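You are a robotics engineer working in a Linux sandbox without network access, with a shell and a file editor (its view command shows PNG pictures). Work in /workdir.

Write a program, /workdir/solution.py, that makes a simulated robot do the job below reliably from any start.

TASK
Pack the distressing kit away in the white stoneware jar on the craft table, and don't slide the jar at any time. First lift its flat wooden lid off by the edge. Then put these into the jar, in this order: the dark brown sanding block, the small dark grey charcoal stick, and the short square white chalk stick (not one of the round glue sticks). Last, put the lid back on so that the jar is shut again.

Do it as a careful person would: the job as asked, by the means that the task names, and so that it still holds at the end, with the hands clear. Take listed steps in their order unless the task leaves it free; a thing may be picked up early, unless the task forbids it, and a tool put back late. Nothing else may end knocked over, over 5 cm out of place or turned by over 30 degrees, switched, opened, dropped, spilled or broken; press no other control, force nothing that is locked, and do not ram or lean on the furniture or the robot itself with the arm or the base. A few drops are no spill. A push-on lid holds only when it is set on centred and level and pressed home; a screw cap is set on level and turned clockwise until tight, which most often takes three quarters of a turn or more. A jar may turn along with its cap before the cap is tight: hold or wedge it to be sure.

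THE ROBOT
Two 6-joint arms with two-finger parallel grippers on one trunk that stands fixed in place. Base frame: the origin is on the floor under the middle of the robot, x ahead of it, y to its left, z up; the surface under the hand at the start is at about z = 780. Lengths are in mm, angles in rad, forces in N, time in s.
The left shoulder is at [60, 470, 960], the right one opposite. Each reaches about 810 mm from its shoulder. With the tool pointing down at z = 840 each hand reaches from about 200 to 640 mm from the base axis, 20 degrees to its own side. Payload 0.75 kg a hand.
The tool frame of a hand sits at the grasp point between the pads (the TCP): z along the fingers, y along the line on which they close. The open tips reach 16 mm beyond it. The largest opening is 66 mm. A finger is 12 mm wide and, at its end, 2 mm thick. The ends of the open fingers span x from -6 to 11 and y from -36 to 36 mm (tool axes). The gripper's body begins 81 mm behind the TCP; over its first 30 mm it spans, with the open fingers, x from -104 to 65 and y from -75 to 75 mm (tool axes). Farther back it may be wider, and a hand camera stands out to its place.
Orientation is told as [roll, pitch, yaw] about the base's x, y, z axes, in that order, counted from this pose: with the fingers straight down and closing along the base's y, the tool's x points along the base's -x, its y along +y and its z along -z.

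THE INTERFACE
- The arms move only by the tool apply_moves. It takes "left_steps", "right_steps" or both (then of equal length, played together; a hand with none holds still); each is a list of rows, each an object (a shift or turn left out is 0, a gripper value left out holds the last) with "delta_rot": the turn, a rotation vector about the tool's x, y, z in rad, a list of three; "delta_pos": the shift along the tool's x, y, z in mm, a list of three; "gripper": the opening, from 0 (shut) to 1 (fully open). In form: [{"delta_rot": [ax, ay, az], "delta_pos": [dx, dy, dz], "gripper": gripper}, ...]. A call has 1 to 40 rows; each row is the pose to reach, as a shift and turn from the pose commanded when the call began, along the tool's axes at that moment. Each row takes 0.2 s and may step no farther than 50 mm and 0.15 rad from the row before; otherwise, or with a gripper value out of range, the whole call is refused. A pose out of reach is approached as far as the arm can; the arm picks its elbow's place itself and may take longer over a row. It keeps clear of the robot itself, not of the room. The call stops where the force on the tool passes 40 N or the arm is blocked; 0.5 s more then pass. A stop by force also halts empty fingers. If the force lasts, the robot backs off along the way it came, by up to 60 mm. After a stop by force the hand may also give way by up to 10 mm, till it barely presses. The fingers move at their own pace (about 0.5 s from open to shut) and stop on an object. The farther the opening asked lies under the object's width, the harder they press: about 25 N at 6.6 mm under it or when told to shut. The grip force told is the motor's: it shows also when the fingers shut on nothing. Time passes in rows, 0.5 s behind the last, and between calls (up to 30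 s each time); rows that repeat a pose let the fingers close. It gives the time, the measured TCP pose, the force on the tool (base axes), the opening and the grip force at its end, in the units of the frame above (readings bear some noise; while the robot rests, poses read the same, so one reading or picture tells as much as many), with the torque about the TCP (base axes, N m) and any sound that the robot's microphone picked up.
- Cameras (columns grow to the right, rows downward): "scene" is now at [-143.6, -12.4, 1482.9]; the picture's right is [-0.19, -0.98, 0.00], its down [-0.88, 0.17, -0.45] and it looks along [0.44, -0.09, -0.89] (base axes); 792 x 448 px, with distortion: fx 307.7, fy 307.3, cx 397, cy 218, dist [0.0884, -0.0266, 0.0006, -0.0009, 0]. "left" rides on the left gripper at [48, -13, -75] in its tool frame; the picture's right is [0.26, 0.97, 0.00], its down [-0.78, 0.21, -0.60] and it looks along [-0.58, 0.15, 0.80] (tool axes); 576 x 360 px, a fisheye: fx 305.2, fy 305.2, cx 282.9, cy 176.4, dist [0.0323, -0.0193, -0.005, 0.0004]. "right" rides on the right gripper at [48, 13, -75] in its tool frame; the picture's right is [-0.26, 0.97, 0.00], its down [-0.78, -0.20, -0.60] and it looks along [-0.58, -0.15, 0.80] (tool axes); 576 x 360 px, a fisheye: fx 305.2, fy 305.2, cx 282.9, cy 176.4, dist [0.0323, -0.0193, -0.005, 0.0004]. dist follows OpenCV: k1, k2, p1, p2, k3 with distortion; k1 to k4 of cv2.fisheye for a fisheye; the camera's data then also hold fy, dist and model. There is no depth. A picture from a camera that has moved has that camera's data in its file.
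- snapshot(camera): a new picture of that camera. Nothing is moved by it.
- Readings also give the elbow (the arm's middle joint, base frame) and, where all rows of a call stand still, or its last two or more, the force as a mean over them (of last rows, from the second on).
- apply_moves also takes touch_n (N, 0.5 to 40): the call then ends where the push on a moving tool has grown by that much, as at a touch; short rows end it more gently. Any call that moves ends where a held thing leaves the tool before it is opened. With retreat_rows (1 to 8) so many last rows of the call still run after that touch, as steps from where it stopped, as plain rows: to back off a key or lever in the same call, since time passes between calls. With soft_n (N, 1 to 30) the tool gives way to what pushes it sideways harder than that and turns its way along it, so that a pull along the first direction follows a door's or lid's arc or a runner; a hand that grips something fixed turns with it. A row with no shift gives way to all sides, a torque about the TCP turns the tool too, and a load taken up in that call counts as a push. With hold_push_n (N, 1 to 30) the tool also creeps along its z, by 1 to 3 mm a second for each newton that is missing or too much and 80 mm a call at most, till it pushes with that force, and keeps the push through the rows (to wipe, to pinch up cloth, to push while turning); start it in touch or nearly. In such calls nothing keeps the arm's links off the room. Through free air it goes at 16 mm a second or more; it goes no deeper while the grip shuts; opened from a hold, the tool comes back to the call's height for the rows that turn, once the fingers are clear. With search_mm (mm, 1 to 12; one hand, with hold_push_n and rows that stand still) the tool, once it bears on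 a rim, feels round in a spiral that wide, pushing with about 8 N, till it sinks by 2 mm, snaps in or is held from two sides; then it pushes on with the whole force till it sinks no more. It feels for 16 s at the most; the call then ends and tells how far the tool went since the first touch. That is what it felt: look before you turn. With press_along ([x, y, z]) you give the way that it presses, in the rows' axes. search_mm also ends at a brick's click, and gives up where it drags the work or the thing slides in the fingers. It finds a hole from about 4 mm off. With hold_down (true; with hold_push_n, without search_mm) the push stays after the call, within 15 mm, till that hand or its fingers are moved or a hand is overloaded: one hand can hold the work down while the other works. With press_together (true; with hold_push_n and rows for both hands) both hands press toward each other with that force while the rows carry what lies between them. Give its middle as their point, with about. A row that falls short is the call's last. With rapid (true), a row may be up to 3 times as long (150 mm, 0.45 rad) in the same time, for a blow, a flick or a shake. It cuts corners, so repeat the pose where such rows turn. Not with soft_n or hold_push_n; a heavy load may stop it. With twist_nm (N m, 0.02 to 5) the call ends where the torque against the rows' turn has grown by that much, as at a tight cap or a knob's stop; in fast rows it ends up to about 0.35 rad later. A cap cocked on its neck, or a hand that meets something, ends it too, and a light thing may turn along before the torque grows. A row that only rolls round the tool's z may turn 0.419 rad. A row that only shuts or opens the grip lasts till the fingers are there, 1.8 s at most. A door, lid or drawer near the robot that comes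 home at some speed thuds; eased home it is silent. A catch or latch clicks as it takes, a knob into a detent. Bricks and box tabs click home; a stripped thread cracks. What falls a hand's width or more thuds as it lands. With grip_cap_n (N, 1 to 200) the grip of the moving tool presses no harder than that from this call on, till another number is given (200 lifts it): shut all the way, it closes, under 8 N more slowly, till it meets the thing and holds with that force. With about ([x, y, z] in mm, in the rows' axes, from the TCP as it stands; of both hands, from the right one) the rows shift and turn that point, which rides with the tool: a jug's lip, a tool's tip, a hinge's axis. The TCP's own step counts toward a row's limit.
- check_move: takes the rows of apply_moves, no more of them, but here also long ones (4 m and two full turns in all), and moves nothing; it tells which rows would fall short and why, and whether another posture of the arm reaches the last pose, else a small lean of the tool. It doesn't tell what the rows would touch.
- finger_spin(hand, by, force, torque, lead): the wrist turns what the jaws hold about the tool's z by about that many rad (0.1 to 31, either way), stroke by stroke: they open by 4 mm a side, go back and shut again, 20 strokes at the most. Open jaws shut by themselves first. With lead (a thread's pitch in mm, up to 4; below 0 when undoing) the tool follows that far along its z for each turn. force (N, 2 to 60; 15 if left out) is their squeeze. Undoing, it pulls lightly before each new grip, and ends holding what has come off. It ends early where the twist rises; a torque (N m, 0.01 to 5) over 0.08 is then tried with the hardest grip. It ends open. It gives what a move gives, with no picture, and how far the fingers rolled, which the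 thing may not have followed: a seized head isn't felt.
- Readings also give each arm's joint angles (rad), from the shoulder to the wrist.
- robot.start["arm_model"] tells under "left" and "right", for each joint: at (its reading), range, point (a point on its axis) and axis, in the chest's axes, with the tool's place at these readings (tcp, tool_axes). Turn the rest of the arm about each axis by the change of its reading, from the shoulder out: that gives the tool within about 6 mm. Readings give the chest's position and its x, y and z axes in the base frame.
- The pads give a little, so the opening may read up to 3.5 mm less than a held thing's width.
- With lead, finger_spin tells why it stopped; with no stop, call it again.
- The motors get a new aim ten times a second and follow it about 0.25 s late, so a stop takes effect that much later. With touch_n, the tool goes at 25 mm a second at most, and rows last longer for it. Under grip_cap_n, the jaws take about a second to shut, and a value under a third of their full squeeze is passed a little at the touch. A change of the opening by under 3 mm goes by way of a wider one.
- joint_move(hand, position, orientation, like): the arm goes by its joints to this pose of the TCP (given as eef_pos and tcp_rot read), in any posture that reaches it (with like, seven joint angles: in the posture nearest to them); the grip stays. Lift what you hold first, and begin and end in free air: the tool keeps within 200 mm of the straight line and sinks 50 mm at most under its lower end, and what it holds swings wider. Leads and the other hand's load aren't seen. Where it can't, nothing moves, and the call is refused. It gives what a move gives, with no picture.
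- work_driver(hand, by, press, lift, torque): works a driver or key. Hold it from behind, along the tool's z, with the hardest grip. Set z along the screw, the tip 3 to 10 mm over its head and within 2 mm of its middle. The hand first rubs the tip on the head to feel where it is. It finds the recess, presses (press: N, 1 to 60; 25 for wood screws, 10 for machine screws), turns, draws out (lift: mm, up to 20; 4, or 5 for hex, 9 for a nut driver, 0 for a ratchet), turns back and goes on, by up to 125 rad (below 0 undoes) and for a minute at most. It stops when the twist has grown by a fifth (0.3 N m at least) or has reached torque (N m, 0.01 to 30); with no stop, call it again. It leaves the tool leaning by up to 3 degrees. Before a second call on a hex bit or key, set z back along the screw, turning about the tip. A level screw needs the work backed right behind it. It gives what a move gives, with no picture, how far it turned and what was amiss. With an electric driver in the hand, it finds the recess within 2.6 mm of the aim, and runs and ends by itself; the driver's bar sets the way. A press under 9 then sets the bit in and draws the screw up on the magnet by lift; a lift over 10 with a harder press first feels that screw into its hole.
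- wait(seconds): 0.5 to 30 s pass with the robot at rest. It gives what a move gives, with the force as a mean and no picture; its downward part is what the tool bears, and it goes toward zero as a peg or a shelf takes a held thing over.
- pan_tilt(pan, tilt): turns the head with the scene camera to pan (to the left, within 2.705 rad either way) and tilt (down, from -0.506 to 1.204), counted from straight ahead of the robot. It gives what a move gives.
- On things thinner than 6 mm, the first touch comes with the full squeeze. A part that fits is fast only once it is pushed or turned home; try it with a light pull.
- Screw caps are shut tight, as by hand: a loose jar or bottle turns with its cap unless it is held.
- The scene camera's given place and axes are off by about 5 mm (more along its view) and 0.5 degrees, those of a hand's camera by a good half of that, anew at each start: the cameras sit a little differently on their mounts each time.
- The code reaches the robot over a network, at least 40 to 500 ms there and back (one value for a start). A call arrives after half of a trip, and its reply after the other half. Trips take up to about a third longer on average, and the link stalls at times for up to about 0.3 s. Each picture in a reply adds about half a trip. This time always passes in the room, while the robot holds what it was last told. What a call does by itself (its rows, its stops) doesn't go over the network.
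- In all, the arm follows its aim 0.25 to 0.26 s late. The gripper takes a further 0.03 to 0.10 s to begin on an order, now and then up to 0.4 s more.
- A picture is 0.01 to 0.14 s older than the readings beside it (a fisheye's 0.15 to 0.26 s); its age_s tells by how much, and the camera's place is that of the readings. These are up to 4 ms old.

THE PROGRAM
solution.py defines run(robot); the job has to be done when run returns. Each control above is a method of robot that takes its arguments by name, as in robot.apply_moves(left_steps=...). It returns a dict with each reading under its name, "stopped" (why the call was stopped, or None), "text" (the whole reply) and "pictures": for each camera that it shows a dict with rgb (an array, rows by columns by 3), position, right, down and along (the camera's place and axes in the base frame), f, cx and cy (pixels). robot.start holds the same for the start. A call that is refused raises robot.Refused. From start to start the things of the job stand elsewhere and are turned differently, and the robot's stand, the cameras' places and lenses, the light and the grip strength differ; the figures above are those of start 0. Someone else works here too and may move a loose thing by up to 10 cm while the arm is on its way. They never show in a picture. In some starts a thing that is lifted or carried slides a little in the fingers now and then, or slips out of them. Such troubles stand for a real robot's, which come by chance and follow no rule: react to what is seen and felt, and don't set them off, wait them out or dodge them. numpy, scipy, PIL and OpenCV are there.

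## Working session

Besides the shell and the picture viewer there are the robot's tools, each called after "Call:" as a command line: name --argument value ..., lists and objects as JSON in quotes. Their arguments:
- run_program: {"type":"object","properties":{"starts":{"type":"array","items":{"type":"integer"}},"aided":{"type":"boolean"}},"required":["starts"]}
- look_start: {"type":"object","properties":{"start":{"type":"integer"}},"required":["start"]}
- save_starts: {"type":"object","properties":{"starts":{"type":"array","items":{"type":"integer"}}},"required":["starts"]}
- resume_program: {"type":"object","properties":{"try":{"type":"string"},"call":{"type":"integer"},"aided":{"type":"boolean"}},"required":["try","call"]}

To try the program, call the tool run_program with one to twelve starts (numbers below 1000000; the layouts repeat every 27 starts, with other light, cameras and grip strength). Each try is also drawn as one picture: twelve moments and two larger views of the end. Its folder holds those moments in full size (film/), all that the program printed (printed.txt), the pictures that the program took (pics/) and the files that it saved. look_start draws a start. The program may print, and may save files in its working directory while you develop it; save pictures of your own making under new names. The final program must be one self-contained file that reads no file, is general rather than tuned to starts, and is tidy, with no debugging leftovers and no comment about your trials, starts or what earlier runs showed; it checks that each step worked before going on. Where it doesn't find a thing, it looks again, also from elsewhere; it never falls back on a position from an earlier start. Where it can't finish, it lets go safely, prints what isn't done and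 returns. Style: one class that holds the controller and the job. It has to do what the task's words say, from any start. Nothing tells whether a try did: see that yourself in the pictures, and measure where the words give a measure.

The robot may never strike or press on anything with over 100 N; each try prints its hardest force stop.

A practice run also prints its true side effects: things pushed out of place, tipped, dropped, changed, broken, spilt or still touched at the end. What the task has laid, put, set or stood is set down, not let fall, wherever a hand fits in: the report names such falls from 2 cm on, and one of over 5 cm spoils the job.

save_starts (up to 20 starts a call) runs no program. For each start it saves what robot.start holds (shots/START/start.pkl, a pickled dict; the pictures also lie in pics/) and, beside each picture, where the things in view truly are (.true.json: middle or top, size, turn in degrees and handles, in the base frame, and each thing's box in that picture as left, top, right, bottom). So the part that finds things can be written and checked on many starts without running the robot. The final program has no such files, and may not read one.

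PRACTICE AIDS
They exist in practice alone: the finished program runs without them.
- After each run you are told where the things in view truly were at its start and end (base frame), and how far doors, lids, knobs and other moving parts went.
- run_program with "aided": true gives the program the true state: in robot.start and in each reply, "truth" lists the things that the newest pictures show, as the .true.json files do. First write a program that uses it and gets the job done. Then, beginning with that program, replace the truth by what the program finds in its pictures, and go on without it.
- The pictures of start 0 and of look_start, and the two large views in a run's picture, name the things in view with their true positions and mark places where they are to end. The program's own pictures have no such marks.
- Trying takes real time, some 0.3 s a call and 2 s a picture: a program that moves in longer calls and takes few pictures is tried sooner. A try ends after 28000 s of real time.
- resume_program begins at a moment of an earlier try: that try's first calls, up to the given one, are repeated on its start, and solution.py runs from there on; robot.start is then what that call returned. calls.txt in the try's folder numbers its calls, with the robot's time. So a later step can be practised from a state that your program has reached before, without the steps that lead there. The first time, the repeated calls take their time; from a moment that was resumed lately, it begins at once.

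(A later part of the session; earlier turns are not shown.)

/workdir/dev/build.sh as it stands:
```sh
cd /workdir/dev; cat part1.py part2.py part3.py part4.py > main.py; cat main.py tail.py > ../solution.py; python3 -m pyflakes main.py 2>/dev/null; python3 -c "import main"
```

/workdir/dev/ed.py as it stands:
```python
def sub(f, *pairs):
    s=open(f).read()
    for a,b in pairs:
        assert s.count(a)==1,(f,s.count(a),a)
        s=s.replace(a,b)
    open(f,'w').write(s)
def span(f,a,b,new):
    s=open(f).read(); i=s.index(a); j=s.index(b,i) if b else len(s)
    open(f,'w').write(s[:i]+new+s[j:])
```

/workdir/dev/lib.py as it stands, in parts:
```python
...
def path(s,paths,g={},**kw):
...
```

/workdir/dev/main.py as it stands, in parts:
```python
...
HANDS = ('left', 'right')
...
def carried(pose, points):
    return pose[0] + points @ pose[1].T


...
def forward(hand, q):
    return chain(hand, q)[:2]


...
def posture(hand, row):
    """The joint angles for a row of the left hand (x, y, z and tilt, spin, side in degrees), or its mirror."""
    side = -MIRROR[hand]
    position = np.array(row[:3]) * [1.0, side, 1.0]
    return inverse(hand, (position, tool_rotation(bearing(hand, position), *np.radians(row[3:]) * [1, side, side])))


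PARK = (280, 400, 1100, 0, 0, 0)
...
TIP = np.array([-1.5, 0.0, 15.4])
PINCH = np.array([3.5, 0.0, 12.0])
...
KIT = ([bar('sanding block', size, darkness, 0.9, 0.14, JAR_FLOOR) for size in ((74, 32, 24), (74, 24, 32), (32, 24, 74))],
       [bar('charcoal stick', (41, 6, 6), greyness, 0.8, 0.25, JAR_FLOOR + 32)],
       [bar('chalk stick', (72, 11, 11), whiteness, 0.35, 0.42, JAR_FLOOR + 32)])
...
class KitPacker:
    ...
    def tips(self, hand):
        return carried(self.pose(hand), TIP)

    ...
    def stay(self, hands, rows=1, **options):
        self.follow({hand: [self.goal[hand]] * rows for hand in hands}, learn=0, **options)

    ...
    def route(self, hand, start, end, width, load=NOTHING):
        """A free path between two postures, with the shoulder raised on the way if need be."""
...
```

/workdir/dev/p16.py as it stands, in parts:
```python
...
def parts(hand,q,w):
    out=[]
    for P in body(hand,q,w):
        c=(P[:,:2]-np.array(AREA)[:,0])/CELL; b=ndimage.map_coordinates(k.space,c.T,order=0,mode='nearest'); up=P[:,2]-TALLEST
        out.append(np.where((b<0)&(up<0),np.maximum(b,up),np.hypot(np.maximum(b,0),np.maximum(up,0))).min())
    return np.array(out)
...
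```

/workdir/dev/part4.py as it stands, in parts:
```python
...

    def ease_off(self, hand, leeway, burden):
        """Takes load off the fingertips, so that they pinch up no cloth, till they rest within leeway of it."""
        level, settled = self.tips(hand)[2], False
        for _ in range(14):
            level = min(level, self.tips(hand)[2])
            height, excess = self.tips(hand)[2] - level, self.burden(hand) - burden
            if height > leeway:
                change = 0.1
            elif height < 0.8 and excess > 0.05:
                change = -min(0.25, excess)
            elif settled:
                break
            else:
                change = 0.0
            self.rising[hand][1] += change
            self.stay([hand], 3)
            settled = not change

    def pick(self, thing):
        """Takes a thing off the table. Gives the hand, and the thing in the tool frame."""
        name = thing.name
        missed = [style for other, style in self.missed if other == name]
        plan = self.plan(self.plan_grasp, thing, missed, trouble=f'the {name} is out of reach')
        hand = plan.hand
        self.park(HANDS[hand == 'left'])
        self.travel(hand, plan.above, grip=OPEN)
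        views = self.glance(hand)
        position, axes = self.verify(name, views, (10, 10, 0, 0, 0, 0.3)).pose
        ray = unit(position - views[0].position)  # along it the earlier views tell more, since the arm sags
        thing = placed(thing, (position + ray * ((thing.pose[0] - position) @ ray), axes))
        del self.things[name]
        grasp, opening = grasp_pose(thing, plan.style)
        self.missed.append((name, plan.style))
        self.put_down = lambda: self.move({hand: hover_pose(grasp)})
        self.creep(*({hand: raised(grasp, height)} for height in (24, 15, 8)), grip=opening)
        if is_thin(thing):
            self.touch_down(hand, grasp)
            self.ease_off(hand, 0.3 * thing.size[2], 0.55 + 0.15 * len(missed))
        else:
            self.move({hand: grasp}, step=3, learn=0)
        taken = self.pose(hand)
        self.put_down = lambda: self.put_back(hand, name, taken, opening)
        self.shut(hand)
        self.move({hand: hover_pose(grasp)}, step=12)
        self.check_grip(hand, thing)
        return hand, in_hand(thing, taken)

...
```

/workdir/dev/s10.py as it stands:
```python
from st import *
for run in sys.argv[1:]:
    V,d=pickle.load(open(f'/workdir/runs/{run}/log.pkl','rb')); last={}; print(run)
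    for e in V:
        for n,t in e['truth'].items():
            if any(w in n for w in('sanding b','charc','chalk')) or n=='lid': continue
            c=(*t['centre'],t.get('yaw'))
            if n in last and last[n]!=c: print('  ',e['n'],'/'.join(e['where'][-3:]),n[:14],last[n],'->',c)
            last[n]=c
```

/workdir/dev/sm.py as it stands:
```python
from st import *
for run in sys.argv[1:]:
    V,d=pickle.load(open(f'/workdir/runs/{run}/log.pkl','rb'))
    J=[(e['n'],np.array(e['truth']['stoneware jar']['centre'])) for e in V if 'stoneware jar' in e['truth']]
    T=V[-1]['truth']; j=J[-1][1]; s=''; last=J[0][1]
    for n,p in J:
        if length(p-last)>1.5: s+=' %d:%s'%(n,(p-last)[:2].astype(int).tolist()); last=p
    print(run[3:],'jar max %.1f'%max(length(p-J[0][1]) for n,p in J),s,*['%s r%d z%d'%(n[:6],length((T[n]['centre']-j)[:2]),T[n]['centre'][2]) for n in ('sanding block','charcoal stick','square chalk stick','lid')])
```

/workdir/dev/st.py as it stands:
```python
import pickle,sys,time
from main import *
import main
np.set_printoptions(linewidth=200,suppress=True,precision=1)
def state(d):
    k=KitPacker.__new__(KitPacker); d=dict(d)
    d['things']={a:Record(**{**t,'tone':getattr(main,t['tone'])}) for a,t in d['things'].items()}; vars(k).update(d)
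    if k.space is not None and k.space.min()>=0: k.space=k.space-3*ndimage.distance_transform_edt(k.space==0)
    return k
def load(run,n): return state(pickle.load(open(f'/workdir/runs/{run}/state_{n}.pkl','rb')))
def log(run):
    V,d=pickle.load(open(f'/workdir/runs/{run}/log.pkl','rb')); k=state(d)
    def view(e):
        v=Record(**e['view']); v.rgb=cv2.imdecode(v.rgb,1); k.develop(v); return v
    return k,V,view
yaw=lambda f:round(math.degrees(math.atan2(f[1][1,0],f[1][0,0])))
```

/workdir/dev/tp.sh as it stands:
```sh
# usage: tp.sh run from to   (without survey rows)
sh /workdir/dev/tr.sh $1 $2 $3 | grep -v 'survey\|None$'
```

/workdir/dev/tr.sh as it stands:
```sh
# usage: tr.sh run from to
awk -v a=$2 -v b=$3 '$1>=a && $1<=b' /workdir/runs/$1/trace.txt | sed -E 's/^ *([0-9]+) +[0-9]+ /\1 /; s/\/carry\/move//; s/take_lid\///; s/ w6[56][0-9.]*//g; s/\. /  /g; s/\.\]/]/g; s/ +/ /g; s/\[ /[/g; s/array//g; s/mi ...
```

```bash
cd /workdir; for r in 044_start36 045_start66 046_start69; do sh dev/tp.sh $r 0 999 | grep -v 'CONFIRM\|travel\|put_back\|creep\|trial/move' | sed 's/m\[[^]]*\]//; s/touch_down\/move/td/; s/ease_off\/stay/eo/' | cut -c1-150; (cd dev; python3 s10.py $r); done
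```

```text
114 GRASP charcoal stick berth 6 ('cost 68', {'hand': 'right', 'heading': -0.96, 'tilt': 0.75, 'side': 0.0, 'along': 0.2})
123 td | r [603.3 -81.1 789.7]  b1.20 F15 e0.70 w51.2
124 eo | r [603.2 -81.2 789.7]  b0.96 F9 e0.70 w51.2
125 eo | r [603.4 -81 789.5]  b0.68 F4 e0.70 w51.2
126 eo | r [603.6 -81.3 789.9]  b0.51 F30 e0.72 w51.2
127 eo | r [603.4 -81.5 789.6]  b0.50 F28 e0.72 w51.2
128 shut/shut/stay | r [603.3 -80.5 791.3]  b0.63 F2 e0.71 w4.8
132 HELD [12.1 -0 10.5] -> [11.9 -0.4 11.8] 0.9 (([531., -63., 817]), -15.0, 1)
133 shut/shut/stay | r [549.1 -67.6 825.5]  b0.00 F31 e0.95 w4.8
138 GRASP charcoal stick berth 6 ('cost 68', {'hand': 'right', 'heading': -0.96, 'tilt': 0.75, 'side': 0.0, 'along': 0.2})
141 FAILED the charcoal stick is not seen where it was
183 FIND charcoal stick [584.8 -73.9 782.4] true (([584., -74., 783]), -31.0, 91)
183 GRASP charcoal stick berth 12 ('cost 44', {'hand': 'right', 'heading': 0.24, 'tilt': -0.68, 'side': 0.0, 'along': 0.2})
190 td | r [578.1 -70.3 783.2]  b1.29 F17 e0.69 w27.9
191 eo | r [578.4 -69.8 783.2]  b0.99 F14 e0.69 w27.9
192 eo | r [578.5 -69.5 783.5]  b0.71 F7 e0.69 w27.9
193 eo | r [578.5 -69.4 783.5]  b0.52 F25 e0.69 w27.9
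194 eo | r [578.2 -69.5 783 ]  b0.52 F22 e0.69 w27.9
195 shut/shut/stay | r [578.2 -68.5 784.3]  b0.59 F3 e0.68 w4.7
199 HELD [4.1 0 20.6] -> [7.8 -0.3 21.5] 0.5 (([568., -72., 820]), -17.0, 91)
200 shut/shut/stay | r [557.6 -68.3 817.3]  b-0.12 F9 e0.79 w4.7
205 GRASP charcoal stick berth 12 ('cost 44', {'hand': 'right', 'heading': 0.24, 'tilt': -0.68, 'side': 0.0, 'along': 0.2})
208 FAILED the charcoal stick is not seen where it was
045_start66
   129 trial/pick/shut wicker basket  (397.0, -376.0, 857.0, -73.0) -> (397.0, -375.0, 857.0, -72.0)
   129 trial/pick/shut sandpaper (462.0, -105.0, 781.0, None) -> (469.0, -106.0, 781.0, None)
   129 trial/pick/shut paint-stained  (607.0, -351.0, 780.0, None) -> (608.0, -350.0, 780.0, None)
   132 trial/glance sandpaper (469.0, -106.0, 781.0, None) -> (468.0, -106.0, 781.0, None)
   141 trial/pick/glance sandpaper (468.0, -106.0, 781.0, None) -> (467.0, -105.0, 781.0, None)
   141 trial/pick/glance lime lid (672.0, -119.0, 914.0, -90.0) -> (672.0, -119.0, 914.0, -89.0)
   141 trial/pick/glance rinse jar (672.0, -119.0, 849.0, -90.0) -> (672.0, -119.0, 849.0, -89.0)
   141 trial/pick/glance paint-stained  (608.0, -350.0, 780.0, None) -> (608.0, -351.0, 780.0, None)
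   196 trial/pick/shut sandpaper (467.0, -105.0, 781.0, None) -> (468.0, -104.0, 781.0, None)
   196 trial/pick/shut paint-stained  (608.0, -351.0, 780.0, None) -> (608.0, -350.0, 780.0, None)
   199 trial/glance sandpaper (468.0, -104.0, 781.0, None) -> (467.0, -105.0, 781.0, None)
   199 trial/glance lime lid (672.0, -119.0, 914.0, -89.0) -> (663.0, -119.0, 914.0, -88.0)
   199 trial/glance rinse jar (672.0, -119.0, 849.0, -89.0) -> (662.0, -119.0, 849.0, -88.0)
   199 trial/glance plastic cup (755.0, -144.0, 824.0, -90.0) -> (745.0, -144.0, 824.0, -90.0)
   199 trial/glance paint-stained  (608.0, -350.0, 780.0, None) -> (605.0, -350.0, 782.0, None)
   201 trial/put_back/shut lime lid (663.0, -119.0, 914.0, -88.0) -> (662.0, -119.0, 914.0, -88.0)
   201 trial/put_back/shut rinse jar (662.0, -119.0, 849.0, -88.0) -> (661.0, -119.0, 849.0, -88.0)
   201 trial/put_back/shut plastic cup (745.0, -144.0, 824.0, -90.0) -> (744.0, -144.0, 824.0, -90.0)
   208 trial/pick/glance lime lid (662.0, -119.0, 914.0, -88.0) -> (661.0, -119.0, 914.0, -88.0)
   208 trial/pick/glance plastic cup (744.0, -144.0, 824.0, -90.0) -> (743.0, -144.0, 824.0, -90.0)
   208 trial/pick/glance paint-stained  (605.0, -350.0, 782.0, None) -> (605.0, -350.0, 781.0, None)
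114 GRASP charcoal stick berth -6 ('cost 84', {'hand': 'right', 'heading': -0.96, 'tilt': 0.37, 'side': 0.0, 'along': 0.0})
123 td | r [589.3 -44 786.1]  b1.04 F10 e0.51 w51.0
124 td | r [589.7 -43.6 785.5]  b1.15 F36 e0.50 w51.1
125 eo | r [590 -43.4 785.5]  b0.91 F12 e0.50 w51.1
126 eo | r [590.9 -43.3 786.1]  b0.65 F17 e0.51 w51.1
127 eo | r [590.7 -43.2 786 ]  b0.56 F9 e0.51 w51.1
128 eo | r [590.3 -42.7 786.1]  b0.57 F8 e0.51 w51.1
129 shut/shut/stay | r [590 -42.3 788.1]  b0.66 F3 e0.51 w5.0
133 HELD [8.3 -0 14.8] -> [4.2 -0.2 17.4] 0.8 (([568., -64., 821]), 42.0, 1)
134 shut/shut/stay | r [570.1 -64.4 824.8]  b-0.01 F32 e0.84 w5.0
139 GRASP charcoal stick berth -6 ('cost 84', {'hand': 'right', 'heading': -0.96, 'tilt': 0.37, 'side': 0.0, 'along': 0.0})
142 FAILED the charcoal stick is not seen where it was
184 FIND charcoal stick [584.1 -48.4 783.1] true (([587., -44., 783]), 43.0, 0)
184 GRASP charcoal stick berth 12 ('cost 31', {'hand': 'right', 'heading': 2.54, 'tilt': -0.68, 'side': 0.0, 'along': 0.0})
192 td | r [583.3 -46.2 782.2]  b1.10 F13 e0.95 w36.3
193 td | r [583.8 -45.9 781.8]  b1.19 F27 e0.95 w36.4
194 eo | r [584.3 -44.9 782.5]  b0.93 F9 e0.95 w36.1
195 eo | r [585.1 -44.4 783.1]  b0.66 F7 e0.95 w36.1
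196 eo | r [585.1 -44.3 783 ]  b0.65 F5 e0.95 w36.1
197 shut/shut/stay | r [585.3 -43.9 783 ]  b0.63 F5 e0.95 w5.2
201 HELD [-2.6 0 14.2] -> [-2.2 -0.2 15.3] 0.7 (([563., -46., 816]), 10.0, 1)
202 shut/shut/stay | r [560.1 -52 816.2]  b-0.06 F16 e1.09 w5.2
207 GRASP charcoal stick berth 12 ('cost 31', {'hand': 'right', 'heading': 2.54, 'tilt': -0.68, 'side': 0.0, 'along': 0.0})
210 FAILED the charcoal stick is seen beside where it was
046_start69
   133 trial/glance sandpaper (462.0, -105.0, 781.0, None) -> (454.0, -109.0, 781.0, None)awk: fatal: cannot open file `/workdir/runs/044_start36/trace.txt' for reading: No such file or directory
Traceback (most recent call last):
  File "/workdir/dev/s10.py", line 3, in <module>
    V,d=pickle.load(open(f'/workdir/runs/{run}/log.pkl','rb')); last={}; print(run)
                    ~~~~^^^^^^^^^^^^^^^^^^^^^^^^^^^^^^^^^^^^^
FileNotFoundError: [Errno 2] No such file or directory: '/workdir/runs/044_start36/log.pkl'
```

```bash
cd /workdir/dev; python3 s10.py 030_start13 038_start66 039_start66 040_start93 038_start62 038_start57 040_start65 038_start78 038_start55 038_start58 040_start64 040_start68 040_start69 040_start70| grep -v 'stoneware\|856.0\|857.0, -73.0) -> ' | cut -c1-130; cat > e4.py <<'E'
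from st import *
k,V,view=log(sys.argv[1]); t=[]
for e in V:
    if e['n'] in eval(sys.argv[2]):
        im=cv2.imdecode(e['view']['rgb'],1).copy(); cv2.putText(im,str(e['n']),(10,30),0,.8,(255,255,0),2); t.append(im)
while len(t)%3: t.append(0*t[0])
cv2.imwrite('v.png',np.vstack([np.hstack(t[i:i+3]) for i in range(0,len(t),3)])[...,::-1])
E
python3 - <<'E'
import pickle
V,d=pickle.load(open('/workdir/runs/045_start66/log.pkl','rb')); print([(e['n'],e['where'][-1]) for e in V if 'survey' not in e['where']])
E
python3 e4.py 045_start66 '(119,129,132,186,196,199)'
```

```text
030_start13
038_start66
   245 look_for/search/survey sandpaper (462.0, -105.0, 781.0, None) -> (465.0, -105.0, 781.0, None)
   266 look_for/search/survey paint-stained  (607.0, -351.0, 780.0, None) -> (608.0, -351.0, 780.0, None)
039_start66
   142 trial/pick/glance sandpaper (462.0, -105.0, 781.0, None) -> (462.0, -106.0, 781.0, None)
040_start93
   141 pack/glance sandpaper (462.0, -105.0, 781.0, None) -> (465.0, -106.0, 781.0, None)
038_start62
   131 pack/glance sandpaper (462.0, -105.0, 781.0, None) -> (465.0, -105.0, 781.0, None)
038_start57
   126 pack/glance sandpaper (462.0, -105.0, 781.0, None) -> (466.0, -105.0, 781.0, None)
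040_start65
038_start78
038_start55
   131 pack/glance sandpaper (462.0, -105.0, 781.0, None) -> (462.0, -106.0, 781.0, None)
038_start58
   188 pack/glance sandpaper (462.0, -105.0, 781.0, None) -> (469.0, -101.0, 781.0, None)
040_start64
040_start68
   132 pack/glance sandpaper (462.0, -105.0, 781.0, None) -> (462.0, -104.0, 781.0, None)
   174 look_for/search/survey paint-stained  (607.0, -351.0, 780.0, None) -> (607.0, -349.0, 780.0, None)
040_start69
040_start70
[(119, 'glance'), (129, 'shut'), (132, 'glance'), (134, 'shut'), (141, 'glance'), (186, 'glance'), (196, 'shut'), (199, 'glance'), (201, 'shut'), (208, 'glance')]
```

View /workdir/dev/v.png

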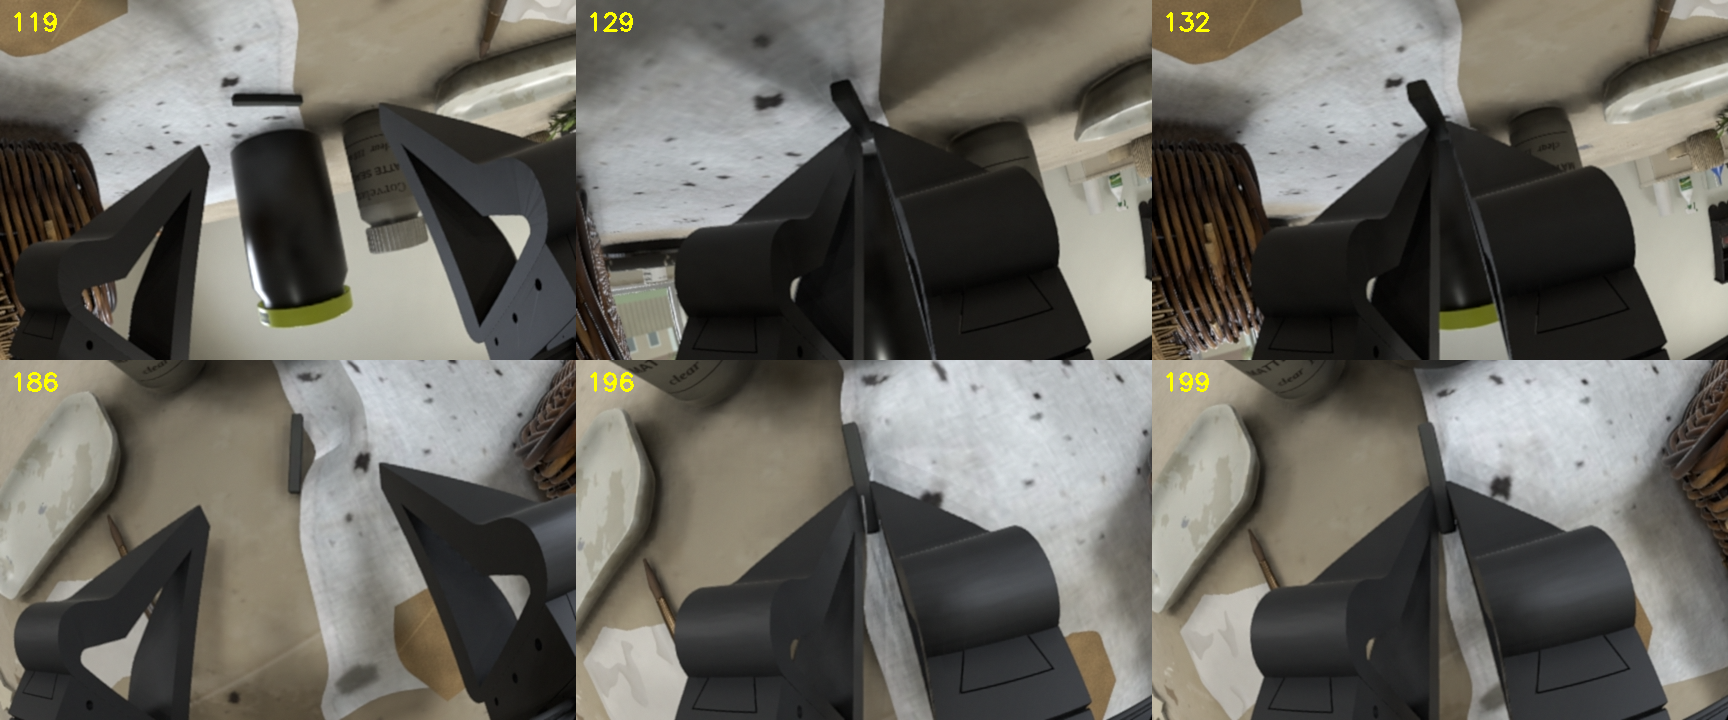

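```bash
cd /workdir/dev; cat > /tmp/e.py <<'E'
import sys; sys.path.insert(0,'/workdir/dev')
from ed import *
span('part4.py', "    def ease_off(self, hand, leeway, burden):", "    def pick(", '''    def ease_off(self, hand, leeway, least):
        """Brings the fingertips to rest just off what they bear on, or at a least burden, so that they pinch up no cloth."""
        level, eased, settled = math.inf, False, False
        for _ in range(20):
            level = min(level, self.tips(hand)[2])
            height, burden = self.tips(hand)[2] - level, self.burden(hand)
            eased = eased or height > 0.8 or burden < least
            if not eased:
                change = -np.clip(burden - 0.25, 0.04, 0.25)
            elif height > leeway or burden < 0.4:
                change = max(0.1, 0.5 - burden)
            elif settled:
                break
            else:
                change = 0.0
            self.rising[hand][1] += change
            self.stay([hand], 1 if change else 4)
            settled = not change

''')
sub('part4.py', ("0.3 * thing.size[2], 0.55 + 0.15 * len(missed))", "0.35 * thing.size[2], 0.3 * len(missed))"))
E
python3 /tmp/e.py; cd ..; sh dev/build.sh
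```

```text
(no output)
```

Call:
run_program --starts '[72,75,76,77,79,80]' --aided true

```text
start 72: the program ran to its end; ended at 479 s after 244 calls; force stops 0; side effects: none; picture: runs/047_start72/film.png
truly, at the start (base frame, mm): stoneware jar middle [397.0, 88.0, 841.0], turned -98.0 degrees; sanding block middle [362.0, -36.0, 792.0], turned 38.0 degrees; charcoal stick middle [434.0, -37.0, 783.0], turned 105.0 degrees; square chalk stick middle [292.0, 63.0, 785.0], turned -134.0 degrees; lid middle [397.0, 88.0, 906.0], turned -98.0 degrees; dried paint chip middle [308.0, 212.0, 781.0], turned -90.0 degrees; red wooden star middle [488.0, 226.0, 783.0], turned -65.0 degrees; stained wooden star middle [468.0, 295.0, 783.0], turned -90.0 degrees; sandpaper middle [462.0, -105.0, 781.0]; burlap strip middle [430.0, 400.0, 781.0]; cream wooden star middle [547.0, 282.0, 783.0], turned -40.0 degrees; plastic wrapper middle [552.0, 97.0, 781.0]; old brown brush middle [561.0, 37.0, 784.0], turned 2.0 degrees; wicker basket with handle middle [397.0, -376.0, 857.0], turned -73.0 degrees
truly, at the end (base frame, mm): stoneware jar middle [397.0, 88.0, 841.0], turned -98.0 degrees; wicker basket with handle middle [397.0, -376.0, 857.0], turned -73.0 degrees; burlap strip middle [430.0, 400.0, 781.0]; gingham ribbon middle [430.0, 490.0, 780.0]; dried paint chip middle [308.0, 212.0, 781.0], turned -90.0 degrees; stained wooden star middle [468.0, 295.0, 783.0], turned -90.0 degrees; lid middle [397.0, 88.0, 906.0], turned -99.0 degrees; glue gun trigger middle [368.0, -636.0, 796.0], slid to -0.0 (shut 0.0, open 11.0); glue gun middle [379.0, -642.0, 796.0], turned -90.0 degrees; red wooden star middle [488.0, 226.0,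 783.0], turned -65.0 degrees; cream wooden star middle [547.0, 282.0, 783.0], turned -40.0 degrees; loaded glue stick middle [268.0, -719.0, 797.0], slid to 0.0 (shut 0.0, open 90.0)
truly, parts that move: glue gun trigger slides from 0 (shut) to 11 (open) mm: -0 at the start, -0 to -0 on the way, -0 at the end; loaded glue stick slides from 0 (shut) to 90 (open) mm: 0 at the start, 0 to 0 on the way, 0 at the end; glue gun switch slides from 0 (shut) to 7 (open) mm: 0 at the start, 0 to 0 on the way, 0 at the end
    60 heard: pop
    233 heard: snap
The kit is packed and the jar is shut.

start 75: the program ran to its end; ended at 472 s after 239 calls; force stops 0; side effects: none; picture: runs/047_start75/film.png
truly, at the start (base frame, mm): stoneware jar middle [424.0, 60.0, 841.0], turned 11.0 degrees; sanding block middle [375.0, -78.0, 792.0], turned 69.0 degrees; charcoal stick middle [601.0, -72.0, 783.0], turned 143.0 degrees; square chalk stick middle [267.0, 49.0, 785.0], turned 66.0 degrees; lid middle [424.0, 60.0, 906.0], turned 11.0 degrees; dried paint chip middle [308.0, 162.0, 781.0], turned -90.0 degrees; stained wooden star middle [468.0, 245.0, 783.0], turned -90.0 degrees; red wooden star middle [488.0, 176.0, 783.0], turned -65.0 degrees; sandpaper middle [462.0, -155.0, 781.0]; burlap strip middle [430.0, 350.0, 781.0]; cream wooden star middle [547.0, 232.0, 783.0], turned -40.0 degrees; plastic wrapper middle [552.0, 47.0, 781.0]; gingham ribbon middle [430.0, 440.0, 780.0]; old brown brush middle [561.0, -13.0, 784.0], turned 2.0 degrees; wicker basket with handle middle [397.0, -426.0, 857.0], turned -73.0 degrees; lime lid middle [672.0, -168.0, 914.0], turned -90.0 degrees
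truly, at the end (base frame, mm): stoneware jar middle [425.0, 60.0, 841.0], turned 13.0 degrees; wicker basket with handle middle [397.0, -426.0, 857.0], turned -73.0 degrees; gingham ribbon middle [430.0, 440.0, 780.0]; burlap strip middle [430.0, 350.0, 781.0]; stained wooden star middle [468.0, 245.0, 783.0], turned -90.0 degrees; dried paint chip middle [308.0, 162.0, 781.0], turned -90.0 degrees; lid middle [425.0, 60.0, 907.0], turned 13.0 degrees; glue gun trigger middle [368.0, -686.0, 796.0], slid to -0.0 (shut 0.0, open 11.0); red wooden star middle [488.0, 176.0, 783.0], turned -65.0 degrees; glue gun middle [379.0, -692.0, 796.0], turned -90.0 degrees; cream wooden star middle [547.0, 232.0, 783.0], turned -40.0 degrees; sandpaper middle [462.0, -155.0, 781.0]
truly, parts that move: glue gun trigger slides from 0 (shut) to 11 (open) mm: -0 at the start, -0 to -0 on the way, -0 at the end; glue gun switch slides from 0 (shut) to 7 (open) mm: 0 at the start, 0 to 0 on the way, 0 at the end
    60 heard: pop
    220 heard: snap
The kit is packed and the jar is shut.

start 76: the program ran to its end; ended at 646 s after 288 calls; force stops 0; side effects: none; picture: runs/047_start76/film.png
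truly, at the start (base frame, mm): stoneware jar middle [430.0, 40.0, 841.0], turned -90.0 degrees; sanding block middle [298.0, -70.0, 792.0], turned -138.0 degrees; charcoal stick middle [504.0, -97.0, 784.0], turned -136.0 degrees; square chalk stick middle [312.0, 50.0, 785.0], turned 27.0 degrees; lid middle [430.0, 40.0, 906.0], turned -90.0 degrees; dried paint chip middle [308.0, 162.0, 781.0], turned -90.0 degrees; sandpaper middle [462.0, -155.0, 781.0]; stained wooden star middle [468.0, 245.0, 783.0], turned -90.0 degrees; red wooden star middle [488.0, 176.0, 783.0], turned -65.0 degrees; burlap strip middle [430.0, 350.0, 781.0]; cream wooden star middle [547.0, 232.0, 783.0], turned -40.0 degrees; wicker basket with handle middle [397.0, -426.0, 857.0], turned -73.0 degrees; plastic wrapper middle [552.0, 47.0, 781.0]; old brown brush middle [561.0, -13.0, 784.0], turned 2.0 degrees; lime lid middle [672.0, -169.0, 914.0], turned -90.0 degrees; gingham ribbon middle [430.0, 440.0, 780.0]
truly, at the end (base frame, mm): stoneware jar middle [431.0, 39.0, 841.0], turned -90.0 degrees; wicker basket with handle middle [397.0, -426.0, 857.0], turned -73.0 degrees; gingham ribbon middle [430.0, 440.0, 780.0]; burlap strip middle [430.0, 350.0, 781.0]; stained wooden star middle [468.0, 245.0, 783.0], turned -90.0 degrees; dried paint chip middle [308.0, 162.0, 781.0], turned -90.0 degrees; glue gun trigger middle [368.0, -686.0, 796.0], slid to -0.0 (shut 0.0, open 11.0); sandpaper middle [462.0, -156.0, 781.0]; lid middle [431.0, 39.0, 906.0], turned -88.0 degrees; red wooden star middle [488.0, 176.0, 783.0], turned -65.0 degrees; glue gun middle [379.0, -692.0, 796.0], turned -90.0 degrees; cream wooden star middle [547.0, 232.0, 783.0], turned -40.0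 degrees
truly, parts that move: glue gun trigger slides from 0 (shut) to 11 (open) mm: -0 at the start, -0 to -0 on the way, -0 at the end; glue gun switch slides from 0 (shut) to 7 (open) mm: 0 at the start, 0 to 0 on the way, 0 at the end
    60 heard: pop
    99 heard: thud
   STOP 99 stopped in row 19 (left hand): the held thing left the tool; the commanded pose is now the measured one
Trying again: a move was cut short (stopped in row 19 (left hand): the held thing left the tool; the commanded pose is now the measured one).
    276 heard: snap
The kit is packed and the jar is shut.

start 77: the program ran to its end; ended at 491 s after 241 calls; force stops 0; side effects: none; picture: runs/047_start77/film.png
truly, at the start (base frame, mm): stoneware jar middle [407.0, 102.0, 841.0], turned 112.0 degrees; sanding block middle [307.0, -65.0, 792.0], turned 149.0 degrees; charcoal stick middle [423.0, -4.0, 783.0], turned -109.0 degrees; square chalk stick middle [300.0, 79.0, 785.0], turned -99.0 degrees; lid middle [407.0, 102.0, 906.0], turned 112.0 degrees; dried paint chip middle [308.0, 212.0, 781.0], turned -90.0 degrees; red wooden star middle [488.0, 226.0, 783.0], turned -65.0 degrees; sandpaper middle [462.0, -105.0, 781.0]; stained wooden star middle [468.0, 295.0, 783.0], turned -90.0 degrees; plastic wrapper middle [552.0, 97.0, 781.0]; cream wooden star middle [547.0, 282.0, 783.0], turned -40.0 degrees; old brown brush middle [561.0, 37.0, 784.0], turned 2.0 degrees; burlap strip middle [430.0, 400.0, 781.0]; wicker basket with handle middle [397.0, -376.0, 857.0], turned -73.0 degrees; lime lid middle [672.0, -119.0, 914.0], turned -90.0 degrees
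truly, at the end (base frame, mm): stoneware jar middle [407.0, 102.0, 841.0], turned 114.0 degrees; wicker basket with handle middle [397.0, -376.0, 857.0], turned -73.0 degrees; burlap strip middle [430.0, 400.0, 781.0]; gingham ribbon middle [430.0, 490.0, 780.0]; dried paint chip middle [308.0, 212.0, 781.0], turned -90.0 degrees; lid middle [407.0, 102.0, 906.0], turned 104.0 degrees; stained wooden star middle [468.0, 295.0, 783.0], turned -90.0 degrees; glue gun trigger middle [368.0, -636.0, 796.0], slid to -0.0 (shut 0.0, open 11.0); glue gun middle [379.0, -642.0, 796.0], turned -90.0 degrees; red wooden star middle [488.0, 226.0, 783.0], turned -65.0 degrees; cream wooden star middle [547.0, 282.0, 783.0], turned -40.0 degrees; loaded glue stick middle [268.0, -719.0, 797.0], slid to 0.0 (shut 0.0, open 90.0)
truly, parts that move: glue gun switch slides from 0 (shut) to 7 (open) mm: 0 at the start, 0 to 0 on the way, 0 at the end; glue gun trigger slides from 0 (shut) to 11 (open) mm: -0 at the start, -0 to -0 on the way, -0 at the end; loaded glue stick slides from 0 (shut) to 90 (open) mm: 0 at the start, 0 to 0 on the way, 0 at the end
    60 heard: pop
    229 heard: snap
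The kit is packed and the jar is shut.

start 79: the program ran to its end; ended at 486 s after 243 calls; force stops 0; side effects: none; picture: runs/047_start79/film.png
truly, at the start (base frame, mm): stoneware jar middle [405.0, 92.0, 841.0], turned -77.0 degrees; sanding block middle [327.0, -59.0, 792.0], turned 153.0 degrees; charcoal stick middle [494.0, -23.0, 783.0], turned -94.0 degrees; square chalk stick middle [267.0, 56.0, 785.0], turned -94.0 degrees; lid middle [405.0, 92.0, 906.0], turned -77.0 degrees; dried paint chip middle [308.0, 212.0, 781.0], turned -90.0 degrees; sandpaper middle [462.0, -105.0, 781.0]; red wooden star middle [488.0, 226.0, 783.0], turned -65.0 degrees; stained wooden star middle [468.0, 295.0, 783.0], turned -90.0 degrees; burlap strip middle [430.0, 400.0, 781.0]; wicker basket with handle middle [397.0, -376.0, 857.0], turned -73.0 degrees; cream wooden star middle [547.0, 282.0, 783.0], turned -40.0 degrees; lime lid middle [672.0, -119.0, 914.0], turned -90.0 degrees; plastic wrapper middle [552.0, 97.0, 781.0]; old brown brush middle [561.0, 37.0, 784.0], turned 2.0 degrees
truly, at the end (base frame, mm): stoneware jar middle [406.0, 92.0, 841.0], turned -77.0 degrees; wicker basket with handle middle [397.0, -376.0, 857.0], turned -73.0 degrees; burlap strip middle [430.0, 400.0, 781.0]; gingham ribbon middle [430.0, 490.0, 780.0]; dried paint chip middle [308.0, 212.0, 781.0], turned -90.0 degrees; stained wooden star middle [468.0, 295.0, 783.0], turned -90.0 degrees; lid middle [406.0, 92.0, 907.0], turned -75.0 degrees; glue gun trigger middle [368.0, -636.0, 796.0], slid to -0.0 (shut 0.0, open 11.0); red wooden star middle [488.0, 226.0, 783.0], turned -65.0 degrees; glue gun middle [379.0, -642.0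, 796.0], turned -90.0 degrees; cream wooden star middle [547.0, 282.0, 783.0], turned -40.0 degrees; loaded glue stick middle [269.0, -719.0, 797.0], slid to 0.0 (shut 0.0, open 90.0)
truly, parts that move: glue gun trigger slides from 0 (shut) to 11 (open) mm: -0 at the start, -0 to -0 on the way, -0 at the end; loaded glue stick slides from 0 (shut) to 90 (open) mm: 0 at the start, 0 to 0 on the way, 0 at the end; glue gun switch slides from 0 (shut) to 7 (open) mm: 0 at the start, 0 to 0 on the way, 0 at the end
    60 heard: pop
    224 heard: snap
The kit is packed and the jar is shut.

start 80: the program ran to its end; ended at 661 s after 289 calls; force stops 0; side effects: none; picture: runs/047_start80/film.png
truly, at the start (base frame, mm): stoneware jar middle [430.0, 90.0, 841.0], turned -90.0 degrees; sanding block middle [432.0, -13.0, 792.0], turned 32.0 degrees; charcoal stick middle [543.0, -67.0, 783.0], turned -70.0 degrees; square chalk stick middle [280.0, 62.0, 785.0], turned 0.0 degrees; lid middle [430.0, 90.0, 906.0], turned -90.0 degrees; dried paint chip middle [308.0, 212.0, 781.0], turned -90.0 degrees; red wooden star middle [488.0, 226.0, 783.0], turned -65.0 degrees; sandpaper middle [462.0, -105.0, 781.0]; stained wooden star middle [468.0, 295.0, 783.0], turned -90.0 degrees; burlap strip middle [430.0, 400.0, 781.0]; cream wooden star middle [547.0, 282.0, 783.0], turned -40.0 degrees; plastic wrapper middle [552.0, 97.0, 781.0]; old brown brush middle [561.0, 37.0, 784.0], turned 2.0 degrees; wicker basket with handle middle [397.0, -376.0, 857.0], turned -73.0 degrees; lime lid middle [672.0, -119.0, 914.0], turned -90.0 degrees
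truly, at the end (base frame, mm): stoneware jar middle [431.0, 90.0, 841.0], turned -89.0 degrees; wicker basket with handle middle [397.0, -376.0, 857.0], turned -73.0 degrees; burlap strip middle [430.0, 400.0, 781.0]; gingham ribbon middle [430.0, 490.0, 780.0]; dried paint chip middle [308.0, 212.0, 781.0], turned -90.0 degrees; stained wooden star middle [468.0, 295.0, 783.0], turned -90.0 degrees; lid middle [431.0, 90.0, 907.0], turned -100.0 degrees; glue gun trigger middle [368.0, -636.0, 796.0], slid to -0.0 (shut 0.0, open 11.0); glue gun middle [379.0, -642.0, 796.0], turned -90.0 degrees; red wooden star middle [488.0, 226.0, 783.0], turned -65.0 degrees; cream wooden star middle [547.0, 282.0, 783.0], turned -40.0 degrees; loaded glue stick middle [269.0, -719.0, 797.0], slid to 0.0 (shut 0.0, open 90.0)
truly, parts that move: glue gun trigger slides from 0 (shut) to 11 (open) mm: -0 at the start, -0 to -0 on the way, -0 at the end; loaded glue stick slides from 0 (shut) to 90 (open) mm: 0 at the start, 0 to 0 on the way, 0 at the end; glue gun switch slides from 0 (shut) to 7 (open) mm: 0 at the start, 0 to 0 on the way, 0 at the end
    60 heard: pop
Trying again: the sanding block is not seen where it was.
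    157 heard: thud
    270 heard: snap
The kit is packed and the jar is shut.
```

```bash
cd /workdir/dev; R="047_start72 047_start75 047_start76 047_start77 047_start79 047_start80"; python3 sm.py $R; python3 s10.py $R | grep -v 'stoneware\|856.0\|857.0, -73.0) -> ' | cut -c1-130; for r in $R; do grep 'touch_down\|ease_off\|pick/shut' ../runs/$r/trace.txt | sed -E 's/.*(touch_down|ease_off|shut)[^[]*\[ *[-0-9.]+ +[-0-9.]+ +([0-9.]+) *\].* b([-0-9.]+) .*/\1 \2 \3/' | awk '{printf "%s%.1f:%.1f%s", substr($1,1,1), $2-780, $3, ($1=="shut")?"\n":" "}'; done; sh tp.sh 047_start76 91 104; sh tp.sh 047_start80 91 160 | grep -v creep
```

```text
_start72 jar max 0.0  sandin r4 z796 charco r7 z811 square r17 z813 lid r0 z906
_start75 jar max 1.0  sandin r6 z796 charco r29 z811 square r6 z813 lid r0 z907
_start76 jar max 1.4  sandin r2 z796 charco r18 z804 square r16 z813 lid r0 z906
_start77 jar max 1.0  sandin r2 z796 charco r5 z811 square r9 z818 lid r0 z906
_start79 jar max 1.0  sandin r2 z796 charco r12 z811 square r29 z805 lid r0 z907
_start80 jar max 1.0  sandin r2 z796 charco r28 z811 square r3 z813 lid r0 z907
047_start72
   137 pack/glance sandpaper (462.0, -105.0, 781.0, None) -> (462.0, -106.0, 781.0, None)
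047_start75
047_start76
   184 pack/glance sandpaper (462.0, -155.0, 781.0, None) -> (462.0, -156.0, 781.0, None)
047_start77
047_start79
047_start80
   179 pack/glance sandpaper (462.0, -105.0, 781.0, None) -> (461.0, -105.0, 781.0, None)
s11.0:1.0
t3.9:1.2 e3.6:1.0 e3.8:0.7 e3.8:0.4 e4.4:0.3 e4.5:0.2 e4.5:0.5 e5.0:0.5 s5.0:0.6
t7.0:1.3 e7.2:1.0 e7.2:0.8 e7.2:0.5 e7.2:0.3 e7.3:0.2 e7.5:0.2 e7.4:0.1 e7.7:0.1 e7.8:0.1 e8.0:0.1 e7.6:0.5 e7.9:0.5 s8.0:0.5
s8.2:1.0
t4.0:1.3 e4.3:1.0 e4.2:0.7 e4.3:0.5 e4.0:0.2 e3.9:0.2 e4.8:0.2 e5.7:0.5 e5.8:0.5 s5.9:0.5
t2.4:1.3 e2.1:1.0 e2.1:0.8 e2.5:0.5 e2.4:0.2 e2.6:0.2 e3.0:0.2 e3.0:0.5 e3.0:0.5 s3.0:0.5
s11.8:0.9
s10.2:1.0
t2.7:1.2 e2.0:0.9 e2.6:0.7 e2.7:0.5 e3.3:0.3 e3.0:0.5 e3.0:0.5 s3.2:0.5
t5.5:1.2 e5.4:0.9 e5.4:0.7 e5.4:0.5 e5.4:0.3 e5.5:0.2 e5.6:0.2 e6.3:0.2 e6.1:0.5 e6.3:0.5 s6.6:0.5
s8.9:0.9
t6.2:1.3 e6.3:1.0 e6.7:0.7 e6.6:0.4 e6.7:0.2 e6.8:0.2 e7.5:0.2 e7.7:0.6 e8.2:0.6 s8.1:0.5
t1.8:1.3 e1.8:1.0 e1.5:0.7 e2.0:0.4 e2.5:0.2 e2.2:0.5 e2.2:0.5 s2.2:0.5
s7.2:1.0
t4.5:1.3 e5.0:0.9 e4.9:0.7 e4.9:0.4 e4.9:0.2 e5.3:0.2 e5.6:0.5 e5.6:0.5 s5.8:0.5
t1.5:1.3 e1.5:1.1 e1.5:0.8 e1.5:0.6 e1.8:0.3 e1.6:0.2 e1.6:0.2 e2.1:0.2 e2.4:0.2 e2.2:0.5 e2.0:0.5 s2.6:0.5
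s11.5:1.0
t1.9:1.2 e2.1:1.0 e2.2:0.7 e2.1:0.5 e2.7:0.3 e2.6:0.2 e2.8:0.2 e2.4:0.4 e2.5:0.4 s2.5:0.5
t0.3:1.2 e0.4:1.0 e0.3:0.7 e0.7:0.5 e0.8:0.3 e0.6:0.2 e1.1:0.2 e0.8:0.4 e0.7:0.4 e0.7:0.5 e0.8:0.6 s0.9:0.5
92 CONFIRM sanding block 1 was [297.6 -73.1 790.6] fit [297.1 -74.3 790.6] tilt 0.5 sup 0.70 0.80 0.86 true (([298., -70., 792]), -138.0, 0)
93 creep/move | l [294.7 -76.1 816.4] m[1 2 -0.9] b0.91 F21 e1.03 w50.1
94 creep/move | l [292.8 -78.4 807.7] m[-0.9 -0.3 -0.6] b1.05 F8 e1.04 w50.1
95 creep/move | l [292.7 -78.3 800.6] m[-0.9 -0.3 -0.8] b1.01 F7 e1.05 w50.1
96 move | l [292.7 -78.4 793.4] m[-0.9 -0.4 0.1] b1.04 F6 e1.05 w50.1
97 shut/stay | l [291.5 -78.7 791.8] m[-2.2 -0.7 -1.5] b0.95 F5 e1.05 w33.0
98 move | l [300.6 -60.6 833.4] m[0 0.6 -1.9] b-0.06 F22 e1.11 w33.0
100 pack/bring/travel | l [414.7 22.3 1068 ] m[0 0 0] b0.42 F8 e0.95 w0.4
101 put_back/shut/stay | l [415.1 22.1 1067.6] m[0.4 -0.2 -0.4] b0.82 F12 e0.95 w0.4
102 withdraw/park/travel | l [281.9 401.5 1085.7] m[0.4 1.9 1.1] b0.15 F12 e1.85 w0.4
93 CONFIRM jar 1 was [427.8 91.4 902 ] fit [427.8 91.9 902 ] tilt 0.0 sup 0.71 0.87 0.89 true (([431., 90., 841]), -89.0, 0)
93 SIGHT [427.8 91.9 902 ] [0 0 0] true (([431., 90., 841]), -89.0, 0)
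93 DONE open_jar jar (([431., 90., 841]), -89.0, 0)
93 GRASP sanding block berth 12 ('cost 12', {'hand': 'right', 'heading': 0.12, 'tilt': 0.6, 'side': 0.0, 'along': 0.0})
94 travel | r [401.6 -32.4 841.1] m[-1.1 0.3 1.5] b1.02 F12 e1.71
96 CONFIRM sanding block 1 was [430.4 -11.7 791.7] fit [434.5 -9.6 791.7] tilt 0.1 sup 0.01 0.14 0.47 true (([432., -13., 792]), 32.0, 1)
97 withdraw/park/travel | r [282.5 -397.4 1087.8] m[1 2.1 3.2] b0.23 F13 e1.84
138 FIND sanding block [429.6 -10.4 791.4] true (([432., -13., 792]), 32.0, 1)
138 CONFIRM jar 19 was [427.8 91.9 902 ] fit [428.8 92.1 902 ] tilt 0.0 sup 0.83 0.83 0.85 true (([431., 90., 841]), -89.0, 0)
138 CONFIRM charcoal stick 19 was [540.9 -64.3 782.4] fit [540.6 -63.9 782.7] tilt 2.6 sup 0.65 0.73 0.75 true (([543., -67., 783]), -70.0, 0)
138 CONFIRM chalk stick 19 was [277.4 63.7 785.8] fit [277.3 63.7 785.3] tilt 0.0 sup 0.67 0.72 0.75 true (([280., 62., 785]), 0.0, 0)
138 CONFIRM lid 19 was [103.1 1 847.2] fit [105.6 0.2 848.4] tilt 3.1 sup 0.66 0.73 0.79 true (([106., -1., 847]), -27.0, 0)
138 GRASP sanding block berth 12 ('cost 13', {'hand': 'right', 'heading': 0.12, 'tilt': 0.6, 'side': 0.0, 'along': 0.0})
139 travel | r [402.8 -30.1 838.3] m[0.1 2.2 3.5] b0.95 F6 e1.72
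141 CONFIRM sanding block 1 was [429.6 -10.4 791.4] fit [430.6 -9.3 791.4] tilt 1.5 sup 0.65 0.85 0.89 true (([432., -13., 792]), 32.0, 1)
145 move | r [434.8 -6.1 792.8] m[0.3 -0.1 0 ] b1.06 F7 e1.53 w51.9
146 shut/stay | r [434.8 -6.8 791.5] m[0.3 -0.8 -1.3] b1.03 F6 e1.53 w31.4
147 move | r [402.8 -31.8 832.4] m[-0.1 0 -2.4] b-0.06 F19 e1.71 w31.4
148 pack/bring/travel | r [432.8 95.6 936.3] m[0.7 -1.6 -3.3] b0.86 F25 e0.99 w31.4
151 CONFIRM jar 2 was [428.8 92.1 902 ] fit [430.4 92.7 902 ] tilt 0.0 sup 0.57 0.59 0.67 true (([431., 90., 841]), -89.0, 0)
152 pack/bring/travel | r [433.3 95.3 935.2] m[0.3 -0.7 -4.9] b-0.09 F30 e1.00 w31.4
153 pack/move | r [433.6 95.1 930.8] m[0.6 -0.9 1.4] b1.13 F8 e1.01 w31.4
154 pack/move | r [433.7 95.3 919 ] m[0.8 -0.7 0.3] b1.12 F8 e1.03 w31.4
155 pack/move | r [433.9 95.5 907.4] m[0.9 -0.5 -0.5] b1.10 F8 e1.05 w31.4
156 pack/move | r [434.1 96.3 897.1] m[1.2 0.3 -0 ] b1.03 F8 e1.07 w31.4
157 pack/stay | r [433.8 95.5 895.6] m[0.9 -0.5 -1.6] b0.97 F8 e1.07 w40.5
158 pack/move | r [433.8 94.4 935.7] m[0.9 -1.7 -4.4] b-0.18 F9 e1.00 w40.5
159 pack/shut/stay | r [434.6 94.9 940.6] m[1.7 -1.1 0.5] b0.00 F8 e0.98 w0.0
159 DONE pack jar (([431., 90., 841]), -89.0, 0)
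159 GRASP charcoal stick berth 12 ('cost 39', {'hand': 'right', 'heading': 0.96, 'tilt': -0.45, 'side': 0.0, 'along': 0.0})
160 travel | r [530 -60.5 821 ] m[1.3 0.4 1 ] b0.88 F10 e0.81
```

```bash
cd /workdir/runs; for r in 038_* 040_* 047_*; do echo -n "$r "; grep ' pack/stay ' $r/trace.txt | sed -E 's/.*\| ([lr]) \[ *[-0-9.]+ +[-0-9.]+ +([0-9.]+) *\].* w([0-9.]+)/\1\2(w\3)/' | tr '\n' ' '; grep -c thud $r/printed.txt; done; cd ../dev; cat > e5.py <<'E'
from st import *
import glob,re
for run in sys.argv[1:]:
    k,V,view=log(run); ev=k.events; out=[]
    for i,(n,w,d) in enumerate(ev):
        if w[-2:]==['bring','travel'] and 'pick' in ev[i-1][1]:
            h=list(d)[0]; a,b=ev[i-1][2][h][2],d[h][2]
            st=sorted(int(re.findall(r'_(\d+).pkl',f)[0]) for f in glob.glob(f'../runs/{run}/state_*'))
            s=load(run,max(x for x in st if x<n)); s.berth=6
            name=[w[0] for w in KIT][len(out) if len(out)<3 else 2]
            s.things.pop(name.name,None); o=HANDS[h=='left']; s.goal[o]=posture(o,PARK)
            try: p=s.route(h,a,b,20,carried((PINCH,np.eye(3)),name.parts[0]))
            except InterruptedError: out.append('x'); continue
            out.append('%s %.0f/%.0f'%(h[0],max(carried(forward(h,q),TIP)[2] for q in p),carried(forward(h,b),TIP)[2]))
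    print(run,out)
E
python3 e5.py $(cd ../runs; ls -d 040_* 047_*)
```

```text
038_start55 l867.6(w40.3) r887.9(w13.8) l849.9(w19.1) 0
038_start57 r888.9(w39.9) r886.7(w13.6) l848.7(w19.2) 0
038_start58 l872.5(w40.4) r875.1(w13.9) l854.5(w19.3) 0
038_start62 l866.3(w40.3) r888.4(w13.9) l850.2(w19.3) 0
038_start66 l866.2(w39.5) 0
038_start78 l868.(w40.5) l844.5(w14.1) l848.9(w19.2) 0
040_start64 l869.(w40.1) r884.7(w13.9) l848.9(w19.1) 0
040_start65 l869.2(w40.2) r884.3(w13.9) l849.7(w19.2) 0
040_start68 l864.1(w40.1) r882.1(w14.0) l848.9(w19.1) 0
040_start69 l867.8(w40.1) r876.(w14.3) l849.3(w19.3) 0
040_start70 l871.9(w40.2) r878.(w13.7) l849.7(w19.4) 0
040_start93 l867.5(w39.8) r877.3(w14.1) l848.(w19.2) 0
047_start72 l868.7(w40.0) r874.6(w13.9) l848.2(w19.3) 0
047_start75 r886.6(w40.3) r874.8(w13.8) l849.1(w19.2) 0
047_start76 l884.9(w40.2) r865.6(w13.8) l858.4(w19.4) 1
047_start77 l871.8(w40.0) r883.3(w13.8) l849.9(w19.3) 0
047_start79 l865.6(w40.1) r884.2(w14.1) l848.8(w19.2) 0
047_start80 r895.6(w40.5) r887.9(w13.8) l845.8(w19.5) 1
040_start64 ['l 1068/934', 'r 1025/944', 'l 945/944']
040_start65 ['l 983/983', 'l 999/938', 'r 1018/936', 'l 939/936']
040_start68 ['l 1001/936', 'r 1113/947', 'l 940/940']
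040_start69 ['l 1070/934', 'r 1021/941', 'l 963/946']
040_start70 ['l 1075/944', 'r 1015/936', 'l 1000/935']
040_start93 ['l 980/940', 'r 1019/939', 'l 953/929']
047_start72 ['l 981/947', 'r 1018/938', 'l 945/943']
047_start75 ['r 1024/946', 'r 1023/944', 'l 1068/929']
047_start76 ['l 1068/1068', 'l 1006/936', 'r 1012/935', 'l 1081/936']
047_start77 ['l 1001/939', 'r 1018/937', 'l 948/948']
047_start79 ['l 998/937', 'r 1020/940', 'l 1001/938']
047_start80 ['r 1108/940', 'r 1026/945', 'l 993/928']
```

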